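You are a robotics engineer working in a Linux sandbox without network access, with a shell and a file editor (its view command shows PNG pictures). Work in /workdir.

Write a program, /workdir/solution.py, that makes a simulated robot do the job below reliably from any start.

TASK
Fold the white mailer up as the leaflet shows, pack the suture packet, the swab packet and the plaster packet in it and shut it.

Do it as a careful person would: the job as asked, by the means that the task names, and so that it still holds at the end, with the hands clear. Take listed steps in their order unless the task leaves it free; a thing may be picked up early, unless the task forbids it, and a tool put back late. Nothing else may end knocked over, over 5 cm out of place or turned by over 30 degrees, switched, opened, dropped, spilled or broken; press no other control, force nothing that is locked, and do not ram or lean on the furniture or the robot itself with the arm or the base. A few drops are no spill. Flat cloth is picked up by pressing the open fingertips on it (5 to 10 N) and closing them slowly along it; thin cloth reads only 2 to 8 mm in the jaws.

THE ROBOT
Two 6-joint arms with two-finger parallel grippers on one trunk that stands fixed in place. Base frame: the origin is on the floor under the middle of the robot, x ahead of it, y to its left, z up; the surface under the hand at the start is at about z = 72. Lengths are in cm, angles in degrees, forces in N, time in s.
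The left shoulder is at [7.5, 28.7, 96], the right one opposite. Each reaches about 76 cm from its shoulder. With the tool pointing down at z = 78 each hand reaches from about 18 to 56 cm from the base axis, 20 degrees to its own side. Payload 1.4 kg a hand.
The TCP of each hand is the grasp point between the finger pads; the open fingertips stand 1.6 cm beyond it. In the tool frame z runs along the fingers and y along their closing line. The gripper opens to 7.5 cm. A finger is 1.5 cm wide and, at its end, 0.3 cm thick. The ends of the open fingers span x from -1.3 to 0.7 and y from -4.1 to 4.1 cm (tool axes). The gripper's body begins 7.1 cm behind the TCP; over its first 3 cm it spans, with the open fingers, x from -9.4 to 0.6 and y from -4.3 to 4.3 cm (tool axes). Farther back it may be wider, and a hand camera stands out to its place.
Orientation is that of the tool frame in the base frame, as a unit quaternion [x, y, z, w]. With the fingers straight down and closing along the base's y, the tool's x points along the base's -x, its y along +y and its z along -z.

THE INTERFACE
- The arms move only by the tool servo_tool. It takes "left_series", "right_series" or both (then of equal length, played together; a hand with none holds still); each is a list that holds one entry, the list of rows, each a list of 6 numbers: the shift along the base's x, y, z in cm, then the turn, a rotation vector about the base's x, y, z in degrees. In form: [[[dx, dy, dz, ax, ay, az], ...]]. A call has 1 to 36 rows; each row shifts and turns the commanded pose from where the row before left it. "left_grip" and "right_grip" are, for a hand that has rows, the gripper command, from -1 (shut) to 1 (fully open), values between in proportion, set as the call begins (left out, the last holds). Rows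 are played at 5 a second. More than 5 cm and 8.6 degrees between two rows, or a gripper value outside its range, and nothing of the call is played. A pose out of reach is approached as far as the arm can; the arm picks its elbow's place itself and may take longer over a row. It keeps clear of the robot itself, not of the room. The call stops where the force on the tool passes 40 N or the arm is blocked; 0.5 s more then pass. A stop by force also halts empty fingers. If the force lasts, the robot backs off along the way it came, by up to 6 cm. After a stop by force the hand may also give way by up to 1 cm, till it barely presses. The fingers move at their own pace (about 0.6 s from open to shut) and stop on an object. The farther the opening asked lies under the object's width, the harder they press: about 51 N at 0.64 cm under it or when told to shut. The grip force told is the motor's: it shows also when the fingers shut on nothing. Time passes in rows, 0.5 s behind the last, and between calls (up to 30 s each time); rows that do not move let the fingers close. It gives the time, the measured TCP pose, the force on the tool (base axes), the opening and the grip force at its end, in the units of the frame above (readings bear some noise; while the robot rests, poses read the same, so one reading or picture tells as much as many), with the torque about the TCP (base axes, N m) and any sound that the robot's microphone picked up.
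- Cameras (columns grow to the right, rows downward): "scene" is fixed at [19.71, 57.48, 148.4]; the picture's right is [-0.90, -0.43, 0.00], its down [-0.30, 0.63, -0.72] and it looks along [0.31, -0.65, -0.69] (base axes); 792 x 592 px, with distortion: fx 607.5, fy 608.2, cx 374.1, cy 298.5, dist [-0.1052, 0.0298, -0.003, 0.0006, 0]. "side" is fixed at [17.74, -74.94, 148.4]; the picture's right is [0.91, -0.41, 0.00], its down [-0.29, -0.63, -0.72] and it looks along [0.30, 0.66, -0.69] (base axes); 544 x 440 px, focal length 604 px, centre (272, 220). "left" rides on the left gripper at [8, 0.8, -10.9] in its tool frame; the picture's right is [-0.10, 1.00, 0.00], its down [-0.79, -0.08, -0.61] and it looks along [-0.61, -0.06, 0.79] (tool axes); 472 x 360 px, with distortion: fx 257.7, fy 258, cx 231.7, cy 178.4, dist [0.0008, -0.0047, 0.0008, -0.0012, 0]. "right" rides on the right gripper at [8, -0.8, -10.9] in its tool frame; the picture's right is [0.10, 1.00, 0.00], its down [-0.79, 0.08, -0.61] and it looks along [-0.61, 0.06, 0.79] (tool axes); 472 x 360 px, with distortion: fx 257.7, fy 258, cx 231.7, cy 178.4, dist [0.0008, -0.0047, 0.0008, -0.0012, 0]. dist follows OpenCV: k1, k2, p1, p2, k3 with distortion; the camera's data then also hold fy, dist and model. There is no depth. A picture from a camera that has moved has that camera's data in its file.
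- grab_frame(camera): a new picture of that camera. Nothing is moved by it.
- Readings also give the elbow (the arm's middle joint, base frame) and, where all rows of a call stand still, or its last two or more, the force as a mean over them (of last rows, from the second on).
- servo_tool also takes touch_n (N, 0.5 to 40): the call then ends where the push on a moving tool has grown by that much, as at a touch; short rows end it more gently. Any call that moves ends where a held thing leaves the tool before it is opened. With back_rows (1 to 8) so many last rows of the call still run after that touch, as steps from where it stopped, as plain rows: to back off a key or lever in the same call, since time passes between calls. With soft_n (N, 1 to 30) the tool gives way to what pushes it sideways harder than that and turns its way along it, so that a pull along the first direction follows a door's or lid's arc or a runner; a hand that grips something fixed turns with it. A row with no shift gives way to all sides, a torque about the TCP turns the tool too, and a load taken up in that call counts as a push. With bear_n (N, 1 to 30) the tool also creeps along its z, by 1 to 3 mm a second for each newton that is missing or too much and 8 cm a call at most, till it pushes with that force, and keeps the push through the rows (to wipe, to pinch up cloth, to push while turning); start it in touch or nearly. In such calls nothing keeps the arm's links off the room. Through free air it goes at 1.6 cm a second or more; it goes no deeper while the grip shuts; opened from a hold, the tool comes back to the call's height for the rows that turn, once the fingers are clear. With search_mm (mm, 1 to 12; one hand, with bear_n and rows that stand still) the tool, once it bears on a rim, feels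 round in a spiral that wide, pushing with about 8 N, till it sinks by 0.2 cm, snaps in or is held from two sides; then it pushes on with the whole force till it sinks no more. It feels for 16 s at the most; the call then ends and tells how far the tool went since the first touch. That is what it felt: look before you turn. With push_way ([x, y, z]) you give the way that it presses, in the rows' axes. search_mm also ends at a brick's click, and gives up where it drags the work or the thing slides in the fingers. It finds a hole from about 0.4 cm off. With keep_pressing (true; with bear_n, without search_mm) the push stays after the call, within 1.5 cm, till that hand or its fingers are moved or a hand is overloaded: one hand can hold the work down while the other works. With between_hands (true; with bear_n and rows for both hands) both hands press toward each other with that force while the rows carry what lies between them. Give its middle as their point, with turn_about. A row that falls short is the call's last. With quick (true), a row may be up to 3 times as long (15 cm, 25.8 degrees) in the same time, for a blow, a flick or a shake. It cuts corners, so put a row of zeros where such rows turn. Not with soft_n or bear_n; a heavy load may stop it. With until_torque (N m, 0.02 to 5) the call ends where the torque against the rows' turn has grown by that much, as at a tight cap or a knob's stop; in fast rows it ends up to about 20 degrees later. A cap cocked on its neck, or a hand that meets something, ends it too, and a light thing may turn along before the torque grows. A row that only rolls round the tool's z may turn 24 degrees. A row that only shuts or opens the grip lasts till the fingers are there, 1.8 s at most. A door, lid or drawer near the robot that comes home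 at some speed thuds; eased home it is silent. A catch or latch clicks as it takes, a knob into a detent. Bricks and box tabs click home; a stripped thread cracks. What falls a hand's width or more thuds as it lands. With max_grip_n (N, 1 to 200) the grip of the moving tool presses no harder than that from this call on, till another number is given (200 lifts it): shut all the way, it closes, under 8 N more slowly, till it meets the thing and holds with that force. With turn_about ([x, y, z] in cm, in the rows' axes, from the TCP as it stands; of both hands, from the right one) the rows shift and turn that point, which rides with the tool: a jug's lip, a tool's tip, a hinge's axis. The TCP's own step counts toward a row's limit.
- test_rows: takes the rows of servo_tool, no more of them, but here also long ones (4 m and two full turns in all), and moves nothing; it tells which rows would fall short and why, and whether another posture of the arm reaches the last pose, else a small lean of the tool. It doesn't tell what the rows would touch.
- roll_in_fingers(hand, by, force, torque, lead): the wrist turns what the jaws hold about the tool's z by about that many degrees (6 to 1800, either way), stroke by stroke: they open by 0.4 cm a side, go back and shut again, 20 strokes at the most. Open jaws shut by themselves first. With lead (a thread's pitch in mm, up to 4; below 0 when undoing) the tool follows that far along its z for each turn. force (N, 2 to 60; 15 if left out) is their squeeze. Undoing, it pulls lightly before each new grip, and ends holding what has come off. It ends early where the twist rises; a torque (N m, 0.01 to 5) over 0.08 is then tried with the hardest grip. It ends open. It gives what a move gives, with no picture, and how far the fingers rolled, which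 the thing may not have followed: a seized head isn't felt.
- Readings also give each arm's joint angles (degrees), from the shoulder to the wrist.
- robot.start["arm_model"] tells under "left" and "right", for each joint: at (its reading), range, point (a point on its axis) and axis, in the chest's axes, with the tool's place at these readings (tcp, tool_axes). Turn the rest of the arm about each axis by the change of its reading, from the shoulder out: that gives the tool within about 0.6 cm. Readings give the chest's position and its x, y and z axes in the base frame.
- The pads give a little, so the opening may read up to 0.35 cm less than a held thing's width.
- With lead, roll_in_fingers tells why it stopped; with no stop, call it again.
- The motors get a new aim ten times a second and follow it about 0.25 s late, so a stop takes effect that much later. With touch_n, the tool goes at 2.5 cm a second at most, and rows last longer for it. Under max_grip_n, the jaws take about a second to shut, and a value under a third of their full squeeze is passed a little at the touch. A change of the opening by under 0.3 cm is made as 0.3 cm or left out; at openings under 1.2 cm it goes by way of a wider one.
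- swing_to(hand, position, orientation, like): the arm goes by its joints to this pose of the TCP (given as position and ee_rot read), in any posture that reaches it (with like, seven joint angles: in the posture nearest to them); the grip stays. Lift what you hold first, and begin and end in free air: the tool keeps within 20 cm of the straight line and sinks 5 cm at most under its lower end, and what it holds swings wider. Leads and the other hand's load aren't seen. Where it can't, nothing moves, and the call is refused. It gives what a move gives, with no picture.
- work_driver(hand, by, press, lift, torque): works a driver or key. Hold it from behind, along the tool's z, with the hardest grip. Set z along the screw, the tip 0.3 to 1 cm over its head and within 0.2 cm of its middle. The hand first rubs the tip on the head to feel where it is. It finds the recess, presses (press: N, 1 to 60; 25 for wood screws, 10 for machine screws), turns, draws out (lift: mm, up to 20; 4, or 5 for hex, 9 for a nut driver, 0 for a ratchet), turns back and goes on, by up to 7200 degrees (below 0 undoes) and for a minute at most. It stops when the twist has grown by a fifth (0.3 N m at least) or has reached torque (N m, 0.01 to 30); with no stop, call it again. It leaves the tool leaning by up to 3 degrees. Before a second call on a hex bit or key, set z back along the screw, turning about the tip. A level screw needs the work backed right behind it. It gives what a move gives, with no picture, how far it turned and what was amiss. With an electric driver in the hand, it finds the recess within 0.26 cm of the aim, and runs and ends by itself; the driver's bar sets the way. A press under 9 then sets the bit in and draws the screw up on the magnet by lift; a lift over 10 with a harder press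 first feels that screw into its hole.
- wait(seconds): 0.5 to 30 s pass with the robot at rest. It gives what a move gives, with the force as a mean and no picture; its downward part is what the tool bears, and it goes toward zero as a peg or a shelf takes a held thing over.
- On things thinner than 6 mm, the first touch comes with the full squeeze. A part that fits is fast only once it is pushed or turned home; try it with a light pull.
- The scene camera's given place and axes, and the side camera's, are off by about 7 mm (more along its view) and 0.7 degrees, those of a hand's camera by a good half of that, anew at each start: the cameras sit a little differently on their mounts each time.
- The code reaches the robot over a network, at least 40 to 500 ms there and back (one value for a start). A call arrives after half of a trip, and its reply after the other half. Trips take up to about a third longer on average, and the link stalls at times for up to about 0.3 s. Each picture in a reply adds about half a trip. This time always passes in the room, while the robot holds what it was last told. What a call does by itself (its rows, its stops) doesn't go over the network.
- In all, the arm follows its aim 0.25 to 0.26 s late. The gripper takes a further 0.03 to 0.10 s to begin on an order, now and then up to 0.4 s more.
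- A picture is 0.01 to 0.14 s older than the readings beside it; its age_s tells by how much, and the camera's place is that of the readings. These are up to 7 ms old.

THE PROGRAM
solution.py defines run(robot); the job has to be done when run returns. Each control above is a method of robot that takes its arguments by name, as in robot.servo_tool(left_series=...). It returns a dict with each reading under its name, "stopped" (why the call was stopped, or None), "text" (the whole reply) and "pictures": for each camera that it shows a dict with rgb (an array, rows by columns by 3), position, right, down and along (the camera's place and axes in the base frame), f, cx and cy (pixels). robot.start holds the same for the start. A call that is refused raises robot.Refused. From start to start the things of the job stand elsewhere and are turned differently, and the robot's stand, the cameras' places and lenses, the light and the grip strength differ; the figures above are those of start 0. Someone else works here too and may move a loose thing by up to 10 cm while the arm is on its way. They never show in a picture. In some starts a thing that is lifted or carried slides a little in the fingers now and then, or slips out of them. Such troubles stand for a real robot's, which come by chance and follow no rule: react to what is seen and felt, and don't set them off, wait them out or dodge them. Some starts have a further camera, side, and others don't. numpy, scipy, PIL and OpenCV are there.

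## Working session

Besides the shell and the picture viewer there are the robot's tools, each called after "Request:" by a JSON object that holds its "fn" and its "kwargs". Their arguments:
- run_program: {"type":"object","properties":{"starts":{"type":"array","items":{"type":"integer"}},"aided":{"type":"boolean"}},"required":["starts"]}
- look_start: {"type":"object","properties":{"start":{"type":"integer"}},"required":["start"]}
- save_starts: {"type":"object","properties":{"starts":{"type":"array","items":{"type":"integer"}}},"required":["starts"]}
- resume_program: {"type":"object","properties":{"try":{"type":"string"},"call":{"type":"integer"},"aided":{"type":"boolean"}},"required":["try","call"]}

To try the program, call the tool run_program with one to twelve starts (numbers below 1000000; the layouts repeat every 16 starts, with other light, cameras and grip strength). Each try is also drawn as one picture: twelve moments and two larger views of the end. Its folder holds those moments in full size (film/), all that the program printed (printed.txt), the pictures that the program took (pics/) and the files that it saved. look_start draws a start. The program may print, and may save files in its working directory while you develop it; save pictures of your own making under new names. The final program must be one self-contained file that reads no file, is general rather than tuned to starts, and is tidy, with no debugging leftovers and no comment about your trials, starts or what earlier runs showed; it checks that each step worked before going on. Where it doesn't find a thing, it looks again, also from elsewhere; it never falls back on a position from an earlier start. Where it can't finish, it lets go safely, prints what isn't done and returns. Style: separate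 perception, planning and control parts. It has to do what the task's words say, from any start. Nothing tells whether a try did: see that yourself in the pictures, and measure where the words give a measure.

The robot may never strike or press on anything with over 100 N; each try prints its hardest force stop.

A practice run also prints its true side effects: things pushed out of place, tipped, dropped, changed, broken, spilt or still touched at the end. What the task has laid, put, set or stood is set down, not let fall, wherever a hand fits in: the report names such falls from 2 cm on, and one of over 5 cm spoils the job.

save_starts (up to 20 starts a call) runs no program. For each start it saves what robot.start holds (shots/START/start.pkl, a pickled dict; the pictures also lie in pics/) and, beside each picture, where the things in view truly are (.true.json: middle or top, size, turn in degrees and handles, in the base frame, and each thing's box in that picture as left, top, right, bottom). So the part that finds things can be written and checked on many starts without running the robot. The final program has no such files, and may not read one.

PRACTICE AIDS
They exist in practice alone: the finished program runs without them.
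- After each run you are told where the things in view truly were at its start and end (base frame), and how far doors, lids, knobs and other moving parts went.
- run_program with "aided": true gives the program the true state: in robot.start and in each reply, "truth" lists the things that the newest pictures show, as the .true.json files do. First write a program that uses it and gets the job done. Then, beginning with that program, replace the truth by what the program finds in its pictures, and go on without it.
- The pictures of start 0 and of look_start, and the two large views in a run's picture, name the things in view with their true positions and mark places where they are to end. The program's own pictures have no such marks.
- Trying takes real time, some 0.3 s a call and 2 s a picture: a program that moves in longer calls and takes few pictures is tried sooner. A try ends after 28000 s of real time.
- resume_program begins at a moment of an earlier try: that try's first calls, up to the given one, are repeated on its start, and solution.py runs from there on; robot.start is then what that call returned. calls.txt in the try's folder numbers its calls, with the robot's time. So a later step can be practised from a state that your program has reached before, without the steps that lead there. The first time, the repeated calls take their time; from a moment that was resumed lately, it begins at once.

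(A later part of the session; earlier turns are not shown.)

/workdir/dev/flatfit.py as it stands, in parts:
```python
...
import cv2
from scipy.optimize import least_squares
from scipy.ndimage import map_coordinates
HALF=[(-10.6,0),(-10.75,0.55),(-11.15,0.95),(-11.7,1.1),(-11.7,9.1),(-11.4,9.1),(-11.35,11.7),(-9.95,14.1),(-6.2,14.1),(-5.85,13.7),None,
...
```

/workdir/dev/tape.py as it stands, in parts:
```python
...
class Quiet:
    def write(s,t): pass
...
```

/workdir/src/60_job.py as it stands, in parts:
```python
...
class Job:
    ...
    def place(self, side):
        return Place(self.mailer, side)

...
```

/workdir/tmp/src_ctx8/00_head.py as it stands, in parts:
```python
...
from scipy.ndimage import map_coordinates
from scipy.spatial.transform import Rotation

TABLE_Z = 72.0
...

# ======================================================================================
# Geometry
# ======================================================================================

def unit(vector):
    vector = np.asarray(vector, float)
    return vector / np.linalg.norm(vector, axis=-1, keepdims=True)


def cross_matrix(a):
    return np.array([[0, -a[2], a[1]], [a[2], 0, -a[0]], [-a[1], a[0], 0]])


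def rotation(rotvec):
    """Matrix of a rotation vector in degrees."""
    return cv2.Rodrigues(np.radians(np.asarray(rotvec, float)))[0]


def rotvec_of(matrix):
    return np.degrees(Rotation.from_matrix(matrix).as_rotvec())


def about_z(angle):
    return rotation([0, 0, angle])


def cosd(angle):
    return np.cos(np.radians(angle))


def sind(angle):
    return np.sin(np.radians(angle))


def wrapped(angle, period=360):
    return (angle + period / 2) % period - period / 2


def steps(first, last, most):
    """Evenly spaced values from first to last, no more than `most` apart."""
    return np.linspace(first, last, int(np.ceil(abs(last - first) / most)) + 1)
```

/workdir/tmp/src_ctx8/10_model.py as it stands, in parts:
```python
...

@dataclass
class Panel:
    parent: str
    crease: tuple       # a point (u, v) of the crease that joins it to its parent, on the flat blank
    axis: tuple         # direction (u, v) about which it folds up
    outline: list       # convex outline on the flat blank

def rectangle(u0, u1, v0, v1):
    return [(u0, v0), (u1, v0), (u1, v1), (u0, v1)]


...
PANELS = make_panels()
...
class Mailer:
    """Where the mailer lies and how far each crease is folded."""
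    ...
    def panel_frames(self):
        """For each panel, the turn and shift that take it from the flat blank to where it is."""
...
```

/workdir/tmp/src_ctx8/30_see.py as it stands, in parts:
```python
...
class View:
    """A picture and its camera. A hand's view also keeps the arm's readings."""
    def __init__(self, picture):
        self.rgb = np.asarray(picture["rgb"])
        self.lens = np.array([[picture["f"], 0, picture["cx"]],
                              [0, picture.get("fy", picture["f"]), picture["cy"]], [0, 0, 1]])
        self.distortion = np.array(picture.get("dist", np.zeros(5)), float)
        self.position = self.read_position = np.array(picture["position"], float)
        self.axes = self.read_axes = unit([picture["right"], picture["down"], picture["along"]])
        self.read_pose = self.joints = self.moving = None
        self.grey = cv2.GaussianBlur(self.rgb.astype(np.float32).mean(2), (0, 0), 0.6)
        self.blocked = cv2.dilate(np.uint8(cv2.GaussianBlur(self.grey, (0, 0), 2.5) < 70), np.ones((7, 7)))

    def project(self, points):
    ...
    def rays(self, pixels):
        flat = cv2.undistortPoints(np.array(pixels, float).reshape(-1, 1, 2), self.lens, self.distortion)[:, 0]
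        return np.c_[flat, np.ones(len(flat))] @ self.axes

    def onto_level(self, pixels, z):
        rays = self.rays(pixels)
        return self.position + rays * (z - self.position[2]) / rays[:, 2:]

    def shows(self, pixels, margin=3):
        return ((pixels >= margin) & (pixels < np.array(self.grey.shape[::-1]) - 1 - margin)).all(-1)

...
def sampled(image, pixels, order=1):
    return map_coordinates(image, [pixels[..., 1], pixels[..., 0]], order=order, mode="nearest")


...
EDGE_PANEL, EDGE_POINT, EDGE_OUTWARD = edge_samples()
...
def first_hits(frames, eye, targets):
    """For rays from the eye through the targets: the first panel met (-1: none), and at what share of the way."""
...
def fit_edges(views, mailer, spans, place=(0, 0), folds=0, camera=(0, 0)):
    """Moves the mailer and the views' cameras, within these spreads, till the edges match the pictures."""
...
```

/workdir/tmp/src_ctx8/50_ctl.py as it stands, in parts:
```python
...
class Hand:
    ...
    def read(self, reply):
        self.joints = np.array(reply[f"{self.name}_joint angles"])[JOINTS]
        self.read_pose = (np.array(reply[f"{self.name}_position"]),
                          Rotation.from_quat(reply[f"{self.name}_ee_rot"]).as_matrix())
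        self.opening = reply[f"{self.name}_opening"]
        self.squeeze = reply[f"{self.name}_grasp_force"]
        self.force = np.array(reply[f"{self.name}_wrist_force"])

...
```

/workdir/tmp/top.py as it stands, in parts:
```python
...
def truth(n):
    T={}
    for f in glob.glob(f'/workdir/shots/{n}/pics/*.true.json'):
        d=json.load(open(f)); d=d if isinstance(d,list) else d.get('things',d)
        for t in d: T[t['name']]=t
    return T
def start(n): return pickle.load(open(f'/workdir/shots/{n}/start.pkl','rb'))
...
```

View /workdir/tmp/m.png

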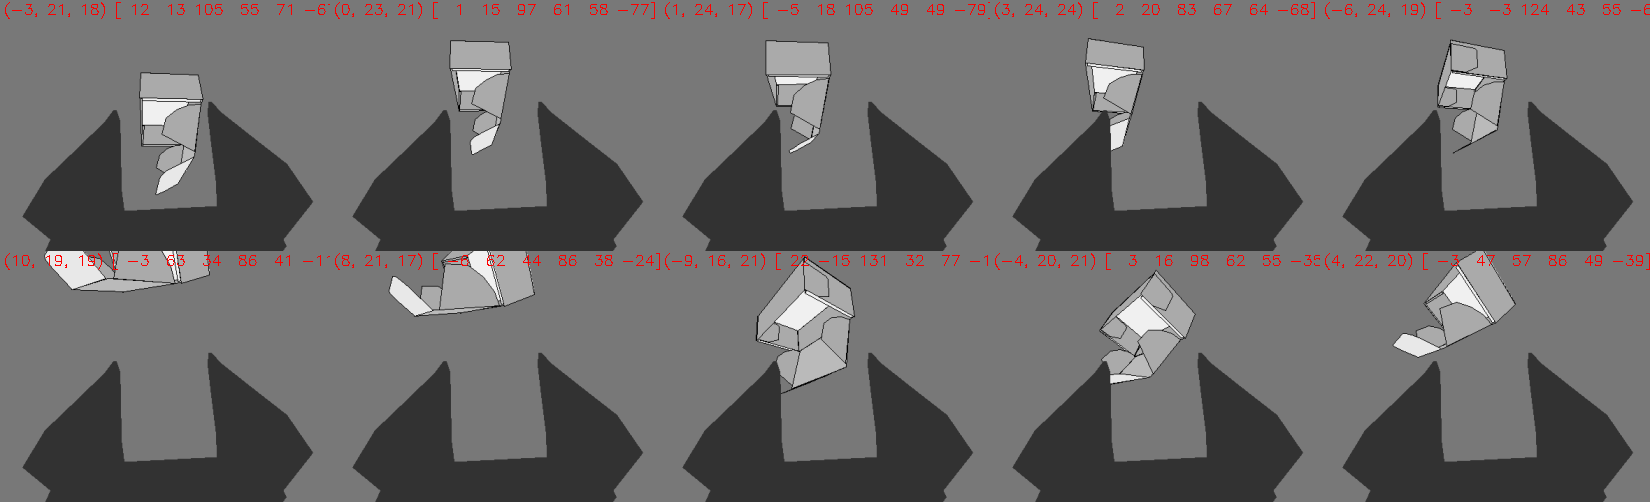

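```bash
cd /workdir && python3 - <<'EOF'
s=open('src/10_model.py').read()
i=s.index('\n\n\n\n@dataclass\nclass Packet')
s=s[:i]+'''
    def corners(self):
        """The corners of each panel, in the base frame."""
        return [np.c_[PANELS[name].outline, np.zeros(len(PANELS[name].outline))] @ turn.T + shift
                for name, (turn, shift) in self.panel_frames().items()]


PACKET_HEIGHT = 1.6


@dataclass
class Packet:
    name: str
    length: float
    width: float
    hue: float          # of its carton, in degrees
    x: float = 0.0
    y: float = 0.0
    yaw: float = 0.0    # of its length
    level: float = 0.0  # of its underside, above the table

    def corners(self, margin=0.0):
        half = self.length / 2 + margin, self.width / 2 + margin
        return np.array([(u, v, self.level + z) for z in (0, PACKET_HEIGHT) for u, v in rectangle(
            -half[0], half[0], -half[1], half[1])]) @ about_z(self.yaw).T + [self.x, self.y, TABLE_Z]


PACKETS = (Packet("suture packet", 9.5, 4.8, 54), Packet("swab packet", 7.0, 5.4, 215), Packet("plaster packet", 8.5, 4.2, 357))


'''
open('src/10_model.py','w').write(s)
open('src/35_table.py','w').write('''# ======================================================================================
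# Perception: what lies on the table
# ======================================================================================

CELL = 0.5
MAP_X, MAP_Y = np.meshgrid(np.arange(0, 90, CELL), np.arange(-64, 64, CELL), indexing="ij")


def from_above(view, image):
    """An image of this view laid out on the table's map, and the cells that it shows."""
    pixels = view.project(np.dstack([MAP_X, MAP_Y, np.full_like(MAP_X, TABLE_Z)])).astype(np.float32)
    laid_out = cv2.remap(cv2.GaussianBlur(image, (0, 0), 1.2), pixels, None, cv2.INTER_LINEAR, borderMode=cv2.BORDER_REPLICATE)
    return laid_out, view.shows(pixels) & (sampled(view.hidden, pixels, 0) == 0)


def cells_under(shapes, margin=0.0):
    """The cells of the map within a margin of these convex shapes."""
    cells = np.zeros(MAP_X.shape, np.uint8)
    for corners in shapes:
        hull = cv2.convexHull(np.int32(np.rint((corners[:, 1::-1] - [MAP_Y[0, 0], MAP_X[0, 0]]) / CELL)))
        cv2.fillConvexPoly(cells, hull, 1)
    return cv2.distanceTransform(1 - cells, cv2.DIST_L2, 3) * CELL <= margin


def find_blank(view):
    """The best fit of the flat blank anywhere on the table."""
    shade, seen = from_above(view, np.log(view.grey + 20))
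    slope = np.array(np.gradient(cv2.GaussianBlur(shade, (0, 0), 1))) * seen
    slope = np.float32(slope / (np.linalg.norm(slope, axis=0) + 0.02))
    beyond = EDGE_POINT + 0.6 * EDGE_OUTWARD + [0, 0, TABLE_Z]
    outer = first_hits(Mailer(0, 0, 0).panel_frames(), np.array([0, 0, 1e4]), beyond)[0] < 0
    guesses = []
    for yaw in range(-180, 180, 3):
        cells = np.int32(np.rint(EDGE_POINT[outer] @ about_z(yaw).T / CELL)) + 60
        pattern = np.zeros((121, 121, 3), np.float32)
        np.add.at(pattern, (cells[:, 0], cells[:, 1]), -EDGE_OUTWARD[outer] @ about_z(yaw).T)
        score = sum(cv2.filter2D(slope[axis], -1, pattern[..., axis], borderType=cv2.BORDER_CONSTANT) for axis in (0, 1))
        guesses.append((score.max(), MAP_X.flat[score.argmax()], MAP_Y.flat[score.argmax()], yaw))
    return fit_edges([view], Mailer(*max(guesses)[1:]), (8, 5, 3, 3), place=(2, 4))


def bare_table(views, blank):
    """The cells that some view shows as plain grey table."""
    around = cells_under(blank.corners(), 9) & ~cells_under(blank.corners(), 3) & (MAP_X > 34)
    bare = np.zeros(MAP_X.shape, bool)
    for view in views:
        colour, seen = from_above(view, np.log(view.rgb.astype(np.float32) + 20))
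        plain = seen & (np.hypot(*np.gradient(colour, axis=(0, 1))).max(2) < 0.035)
        if np.count_nonzero(plain & around) > 200:
            tone = colour - np.median(colour[plain & around], 0)
            plain &= (np.ptp(tone, axis=2) < 0.12) & (np.abs(tone.mean(2)) < 0.35)
            bare |= cv2.morphologyEx(np.uint8(plain), cv2.MORPH_OPEN, np.ones((7, 7))) > 0
    return bare


def table_edge(view, blank):
    """How far ahead the table begins, if the view shows a long straight edge across the robot's front."""
    colour, seen = from_above(view, np.log(view.rgb.astype(np.float32) + 20))
    along_x, along_y = (np.abs(slope).max(2) for slope in np.gradient(colour, axis=(0, 1)))
    counted = seen & ~cells_under(blank.corners(), 2) & (np.abs(MAP_Y) < 45)
    marks = np.float32(counted & (along_x > 0.02) & (along_x > 2 * along_y))
    edge = 0.0
    for slant in np.arange(-0.05, 0.051, 0.01):
        cells = np.dstack([(MAP_Y - MAP_Y[0, 0]), MAP_X + slant * MAP_Y]) / CELL
        found, looked = (sampled(np.float32(image), cells).sum(1) for image in (marks, counted))
        edge = max([edge, *MAP_X[(found > 0.6 * looked) & (found * CELL > 18) & (MAP_X[:, 0] < 40), 0]])
    return edge


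def find_packet(view, packet):
    """The packet where the view shows it best, and how far its outline is off there (cm); None if it isn't seen."""
    hue, saturation, value = np.moveaxis(cv2.cvtColor(np.float32(view.rgb / 255), cv2.COLOR_RGB2HSV), 2, 0)
    coloured = np.uint8((np.abs(wrapped(hue - packet.hue)) < 20) & (saturation > 0.33) & (saturation * value > 0.09))
    joined = cv2.morphologyEx(coloured, cv2.MORPH_CLOSE, np.ones((5, 5)))
    ways = np.array([cosd(np.arange(0, 360, 7.5)), sind(np.arange(0, 360, 7.5))])
    sightings = []
    for contour in cv2.findContours(joined, cv2.RETR_EXTERNAL, cv2.CHAIN_APPROX_SIMPLE)[0]:
        hull = cv2.convexHull(contour)[:, 0]
        if cv2.contourArea(hull) < 120 or view.rays(hull)[:, 2].max() > -0.1:
            continue
        spots = view.onto_level(hull, TABLE_Z + packet.level + PACKET_HEIGHT / 2)
        (x, y), size, angle = cv2.minAreaRect(np.float32(spots[:, :2]))
        if not (15 < x < 80 and abs(y) < 62 and 0.5 < size[0] * size[1] / packet.length / packet.width < 2.5):
            continue
        reach = (hull @ ways).max(0)
        scale = view.lens[0, 0] / np.linalg.norm(spots.mean(0) - view.position)

        def misses(place):
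            corners = replace(packet, x=place[0], y=place[1], yaw=place[2]).corners()
            return ((view.project(corners) @ ways).max(0) - reach) / scale

        fit = min((least_squares(misses, [x, y, yaw], loss="soft_l1", f_scale=0.1) for yaw in (angle, angle + 90)),
                  key=lambda result: result.cost)
        found = replace(packet, x=fit.x[0], y=fit.x[1], yaw=wrapped(fit.x[2], 180))
        label = view.project(found.corners(-1.3)[4:] * 0.5 + found.corners(-1.3)[[5, 6, 7, 4]] * 0.5)
        if view.shows(label).all() and sampled(coloured, label, 0).sum() < 3:
            sightings.append((np.sqrt(np.mean(fit.fun ** 2)), found))
    misfit, found = min(sightings, key=lambda sighting: sighting[0], default=(np.inf, None))
    return (found, misfit) if misfit < 0.8 else (None, np.inf)


''')
s=open('src/00_head.py').read()
s=s.replace("from scipy.spatial","from scipy.optimize import least_squares\nfrom scipy.spatial")
open('src/00_head.py','w').write(s)
s=open('src/30_see.py').read()
s=s.replace("        self.blocked = cv2","        self.hidden = np.zeros(self.grey.shape, np.uint8)     # by the camera's own hand\n        self.blocked = cv2")
open('src/30_see.py','w').write(s)
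EOF
cat > tmp/f1.py <<'EOF'
from top import *
import time
ims=[]
for n in map(int,sys.argv[1:]) if sys.argv[1:] else range(16):
    st=start(n); T=truth(n); m=T['white mailer']; M=Mailer(*m['centre'][:2],wrapped(m['yaw']+90)); L=[]; vs=[]; fits=[]
    for cam in('scene','side'):
        if cam not in st['pictures']: continue
        v=View(st['pictures'][cam]); t=time.time(); f=find_blank(v); t=time.time()-t; b=f.mailer; vs.append(v); fits.append(f)
        L.append(f"{cam[:2]} {b.x-M.x:+.1f} {b.y-M.y:+.1f} {wrapped(b.yaw-M.yaw):+.1f} s{f.support.sum():.0f}/{f.expected.sum():.0f} e{table_edge(v,b):.1f}")
        for p in PACKETS:
            q,e=find_packet(v,p); tr=T.get(p.name)
            L.append('-' if q is None else f"({np.hypot(q.x-tr['centre'][0],q.y-tr['centre'][1]):.1f} {wrapped(q.yaw-tr['yaw'],180):.0f} {e:.2f})")
    print(n,*L)
    b=max(fits,key=lambda f:f.support.sum()).mailer; bare=bare_table(vs,b); im=from_above(vs[0],vs[0].rgb)[0][...,::-1].copy(); im[bare]=im[bare]*[.7,1,.7]
    ims.append(cv2.resize(im[:19:-1,::-1],None,fx=1.5,fy=1.5))
print('t',t)
cv2.imwrite('/workdir/tmp/m.png',np.vstack([np.hstack(ims[i:i+4]) for i in range(0,len(ims),4)]))
EOF
cd tmp; python3 f1.py
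```

```text
0 sc -0.0 +0.2 -0.1 s145/258 e30.5 (0.1 0 0.21) (0.2 0 0.19) (0.8 2 0.39) si +0.0 +0.9 -0.3 s345/347 e30.5 - (1.2 2 0.52) (0.9 -1 0.13)
1 sc +1.0 -0.2 -0.4 s348/348 e26.5 (1.3 -1 0.64) (1.1 0 0.25) (0.8 -1 0.50) si +0.8 -0.2 -0.1 s329/345 e26.0 - - -
2 sc +0.8 -0.0 +0.1 s332/347 e26.5 (0.7 -1 0.17) (0.8 1 0.17) (0.7 0 0.21) si +0.4 -1.7 +0.2 s276/306 e20.0 - - -
3 sc -1.0 -1.6 +0.1 s346/346 e14.0 - (1.8 1 0.17) (2.4 -4 0.61) si -0.0 +0.9 -0.2 s345/348 e26.0 (1.2 0 0.24) - (0.7 -1 0.47)
4 sc -0.7 +2.9 -0.0 s280/280 e19.5 - - (2.5 0 0.19) si -0.3 +0.5 -0.8 s247/330 e21.0 - (0.2 -2 0.31) -
5 sc +1.4 -2.4 +0.1 s223/306 e21.5 (2.2 0 0.04) (2.5 -1 0.14) - si -0.2 -0.8 +0.1 s242/348 e20.5 (1.4 -5 0.26) (1.4 -2 0.32) (0.4 0 0.26)
6 sc +1.7 +0.9 +0.6 s206/343 e31.5 (2.2 -0 0.05) (3.0 -1 0.21) (1.6 1 0.11) si -1.0 +0.6 +0.4 s340/339 e29.5 (1.1 -1 0.71) (0.9 -2 0.26) (1.5 60 0.61)
7 sc -0.1 +0.2 +0.2 s322/346 e23.0 - (0.7 0 0.32) (0.4 2 0.25) si -0.7 +0.8 +0.6 s345/346 e6.5 - (1.7 1 0.26) -
8 sc +0.3 -1.2 -0.7 s211/323 e23.5 - (2.0 -8 0.69) (0.9 -3 0.70) si +0.4 -0.8 -0.2 s339/348 e20.5 (1.0 0 0.51) - (0.7 -0 0.16)
9 sc +0.8 +1.0 +1.4 s331/324 e31.5 - - - si -0.6 +0.4 +0.1 s325/324 e30.0 - - (0.3 20 0.58)
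10 sc -0.6 -1.1 -0.4 s312/312 e25.0 (1.3 -4 0.23) - (1.1 1 0.18) si -0.4 +0.9 -0.6 s306/309 e25.0 (0.7 0 0.10) (0.8 -0 0.26) (1.3 -1 0.49)
11 sc +0.5 -1.9 +0.1 s164/295 e36.0 (1.2 2 0.08) (1.6 1 0.08) - si -0.8 -0.8 -0.2 s346/348 e35.5 (1.1 1 0.09) (1.1 1 0.17) (1.5 4 0.62)
12 sc -0.3 +0.3 +0.7 s294/330 e30.0 (0.8 -1 0.16) - - si -0.9 +0.1 +0.7 s325/327 e29.5 - (1.8 -1 0.26) (0.9 -2 0.56)
13 sc -0.3 -0.3 +0.6 s343/348 e25.5 (0.6 -0 0.10) (0.6 -0 0.11) (0.6 -0 0.12) si +0.7 +0.3 +0.2 s175/323 e26.0 (0.9 -0 0.11) (0.8 -1 0.10) -
14 sc -1.3 +1.1 -1.1 s310/325 e20.0 (1.2 -0 0.04) (1.3 -1 0.12) - si -0.6 +0.6 -0.5 s316/325 e21.0 (0.9 1 0.65) - -
15 sc -1.3 +0.5 -0.2 s275/310 e0.0 (1.1 -1 0.04) (1.0 -2 0.21) (1.6 0 0.08) si -2.1 +1.1 +0.0 s323/321 e28.5 (2.1 -1 0.10) (2.2 -3 0.31) -
t 1.5609922409057617
```

View /workdir/tmp/m.png

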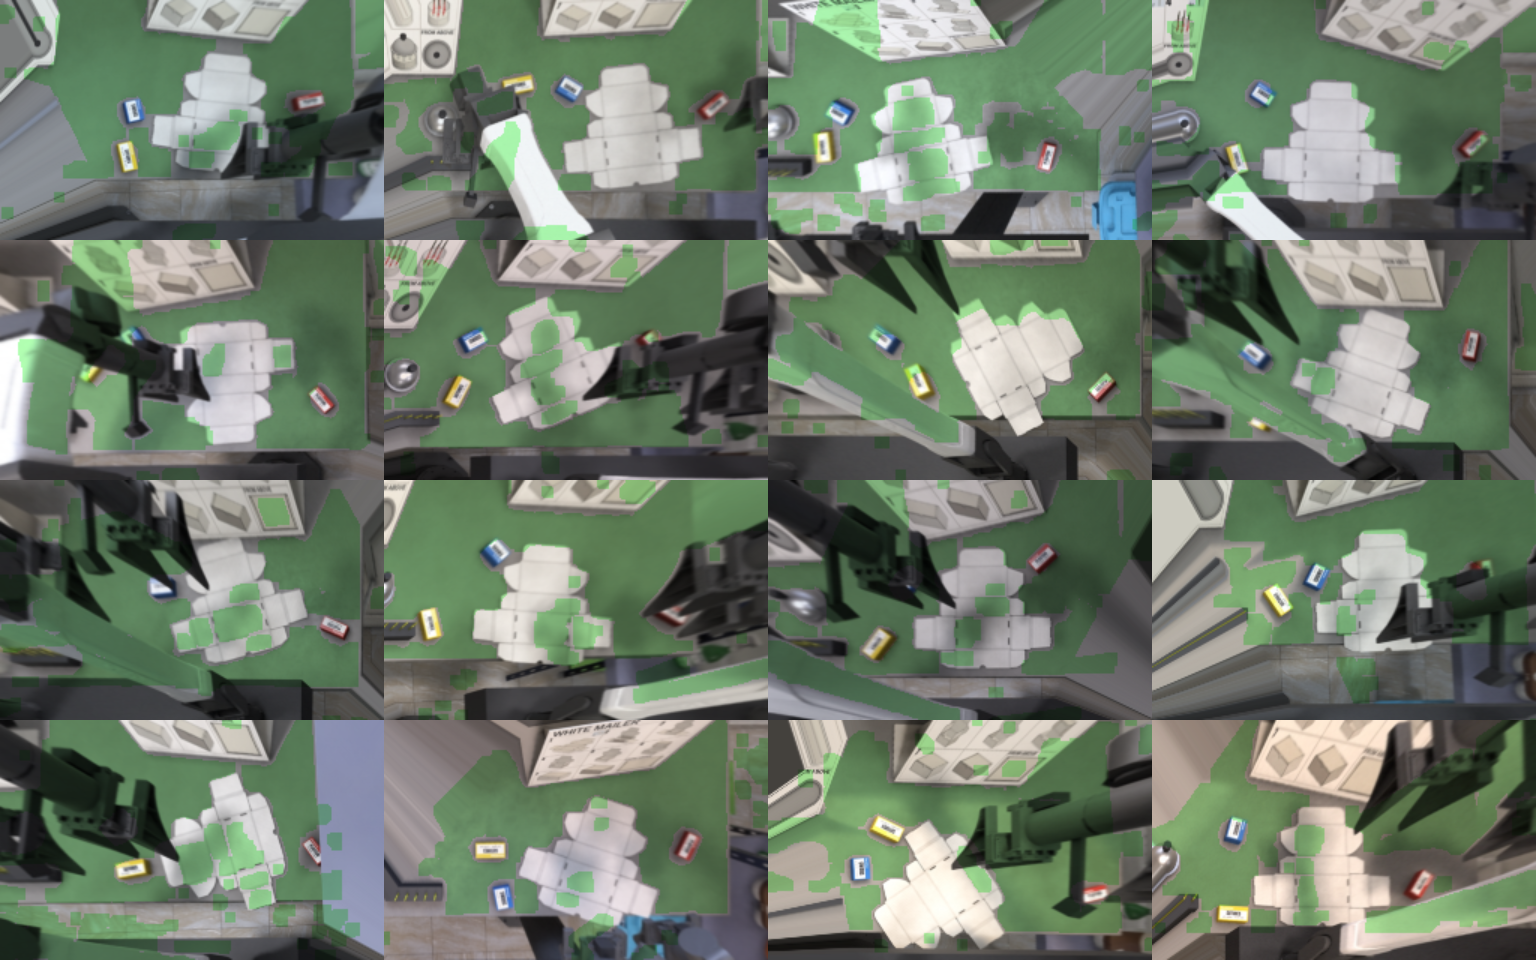

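```bash
cd /workdir; ls; wc -l src/* dev/*.py
```

```text
build.py
dev
pics
runs
shots
solution.py
src
start0
tmp
tools_mosaic.py
    66 src/00_head.py
   113 src/10_model.py
   120 src/20_arm.py
   217 src/30_see.py
   101 src/35_table.py
   153 src/40_plan.py
   167 src/50_ctl.py
   315 src/60_job.py
    21 dev/cal_extract.py
    47 dev/cal_fit.py
    18 dev/ck.py
    39 dev/dry.py
    35 dev/e1.py
    21 dev/e2.py
    38 dev/e3.py
    22 dev/e4.py
    32 dev/e5.py
    18 dev/e6.py
    42 dev/flatfit.py
    29 dev/gen_cal.py
    15 dev/gen_guard.py
   130 dev/geo.py
     9 dev/hist.py
    52 dev/hooks.py
    36 dev/hooks_old.py
    68 dev/kin.py
   117 dev/lib.py
     9 dev/load.py
    12 dev/mos.py
    10 dev/peek.py
     7 dev/rect.py
    13 dev/rows.py
   161 dev/sim.py
    46 dev/tape.py
    20 dev/views.py
    10 dev/vw.py
  2329 total
```

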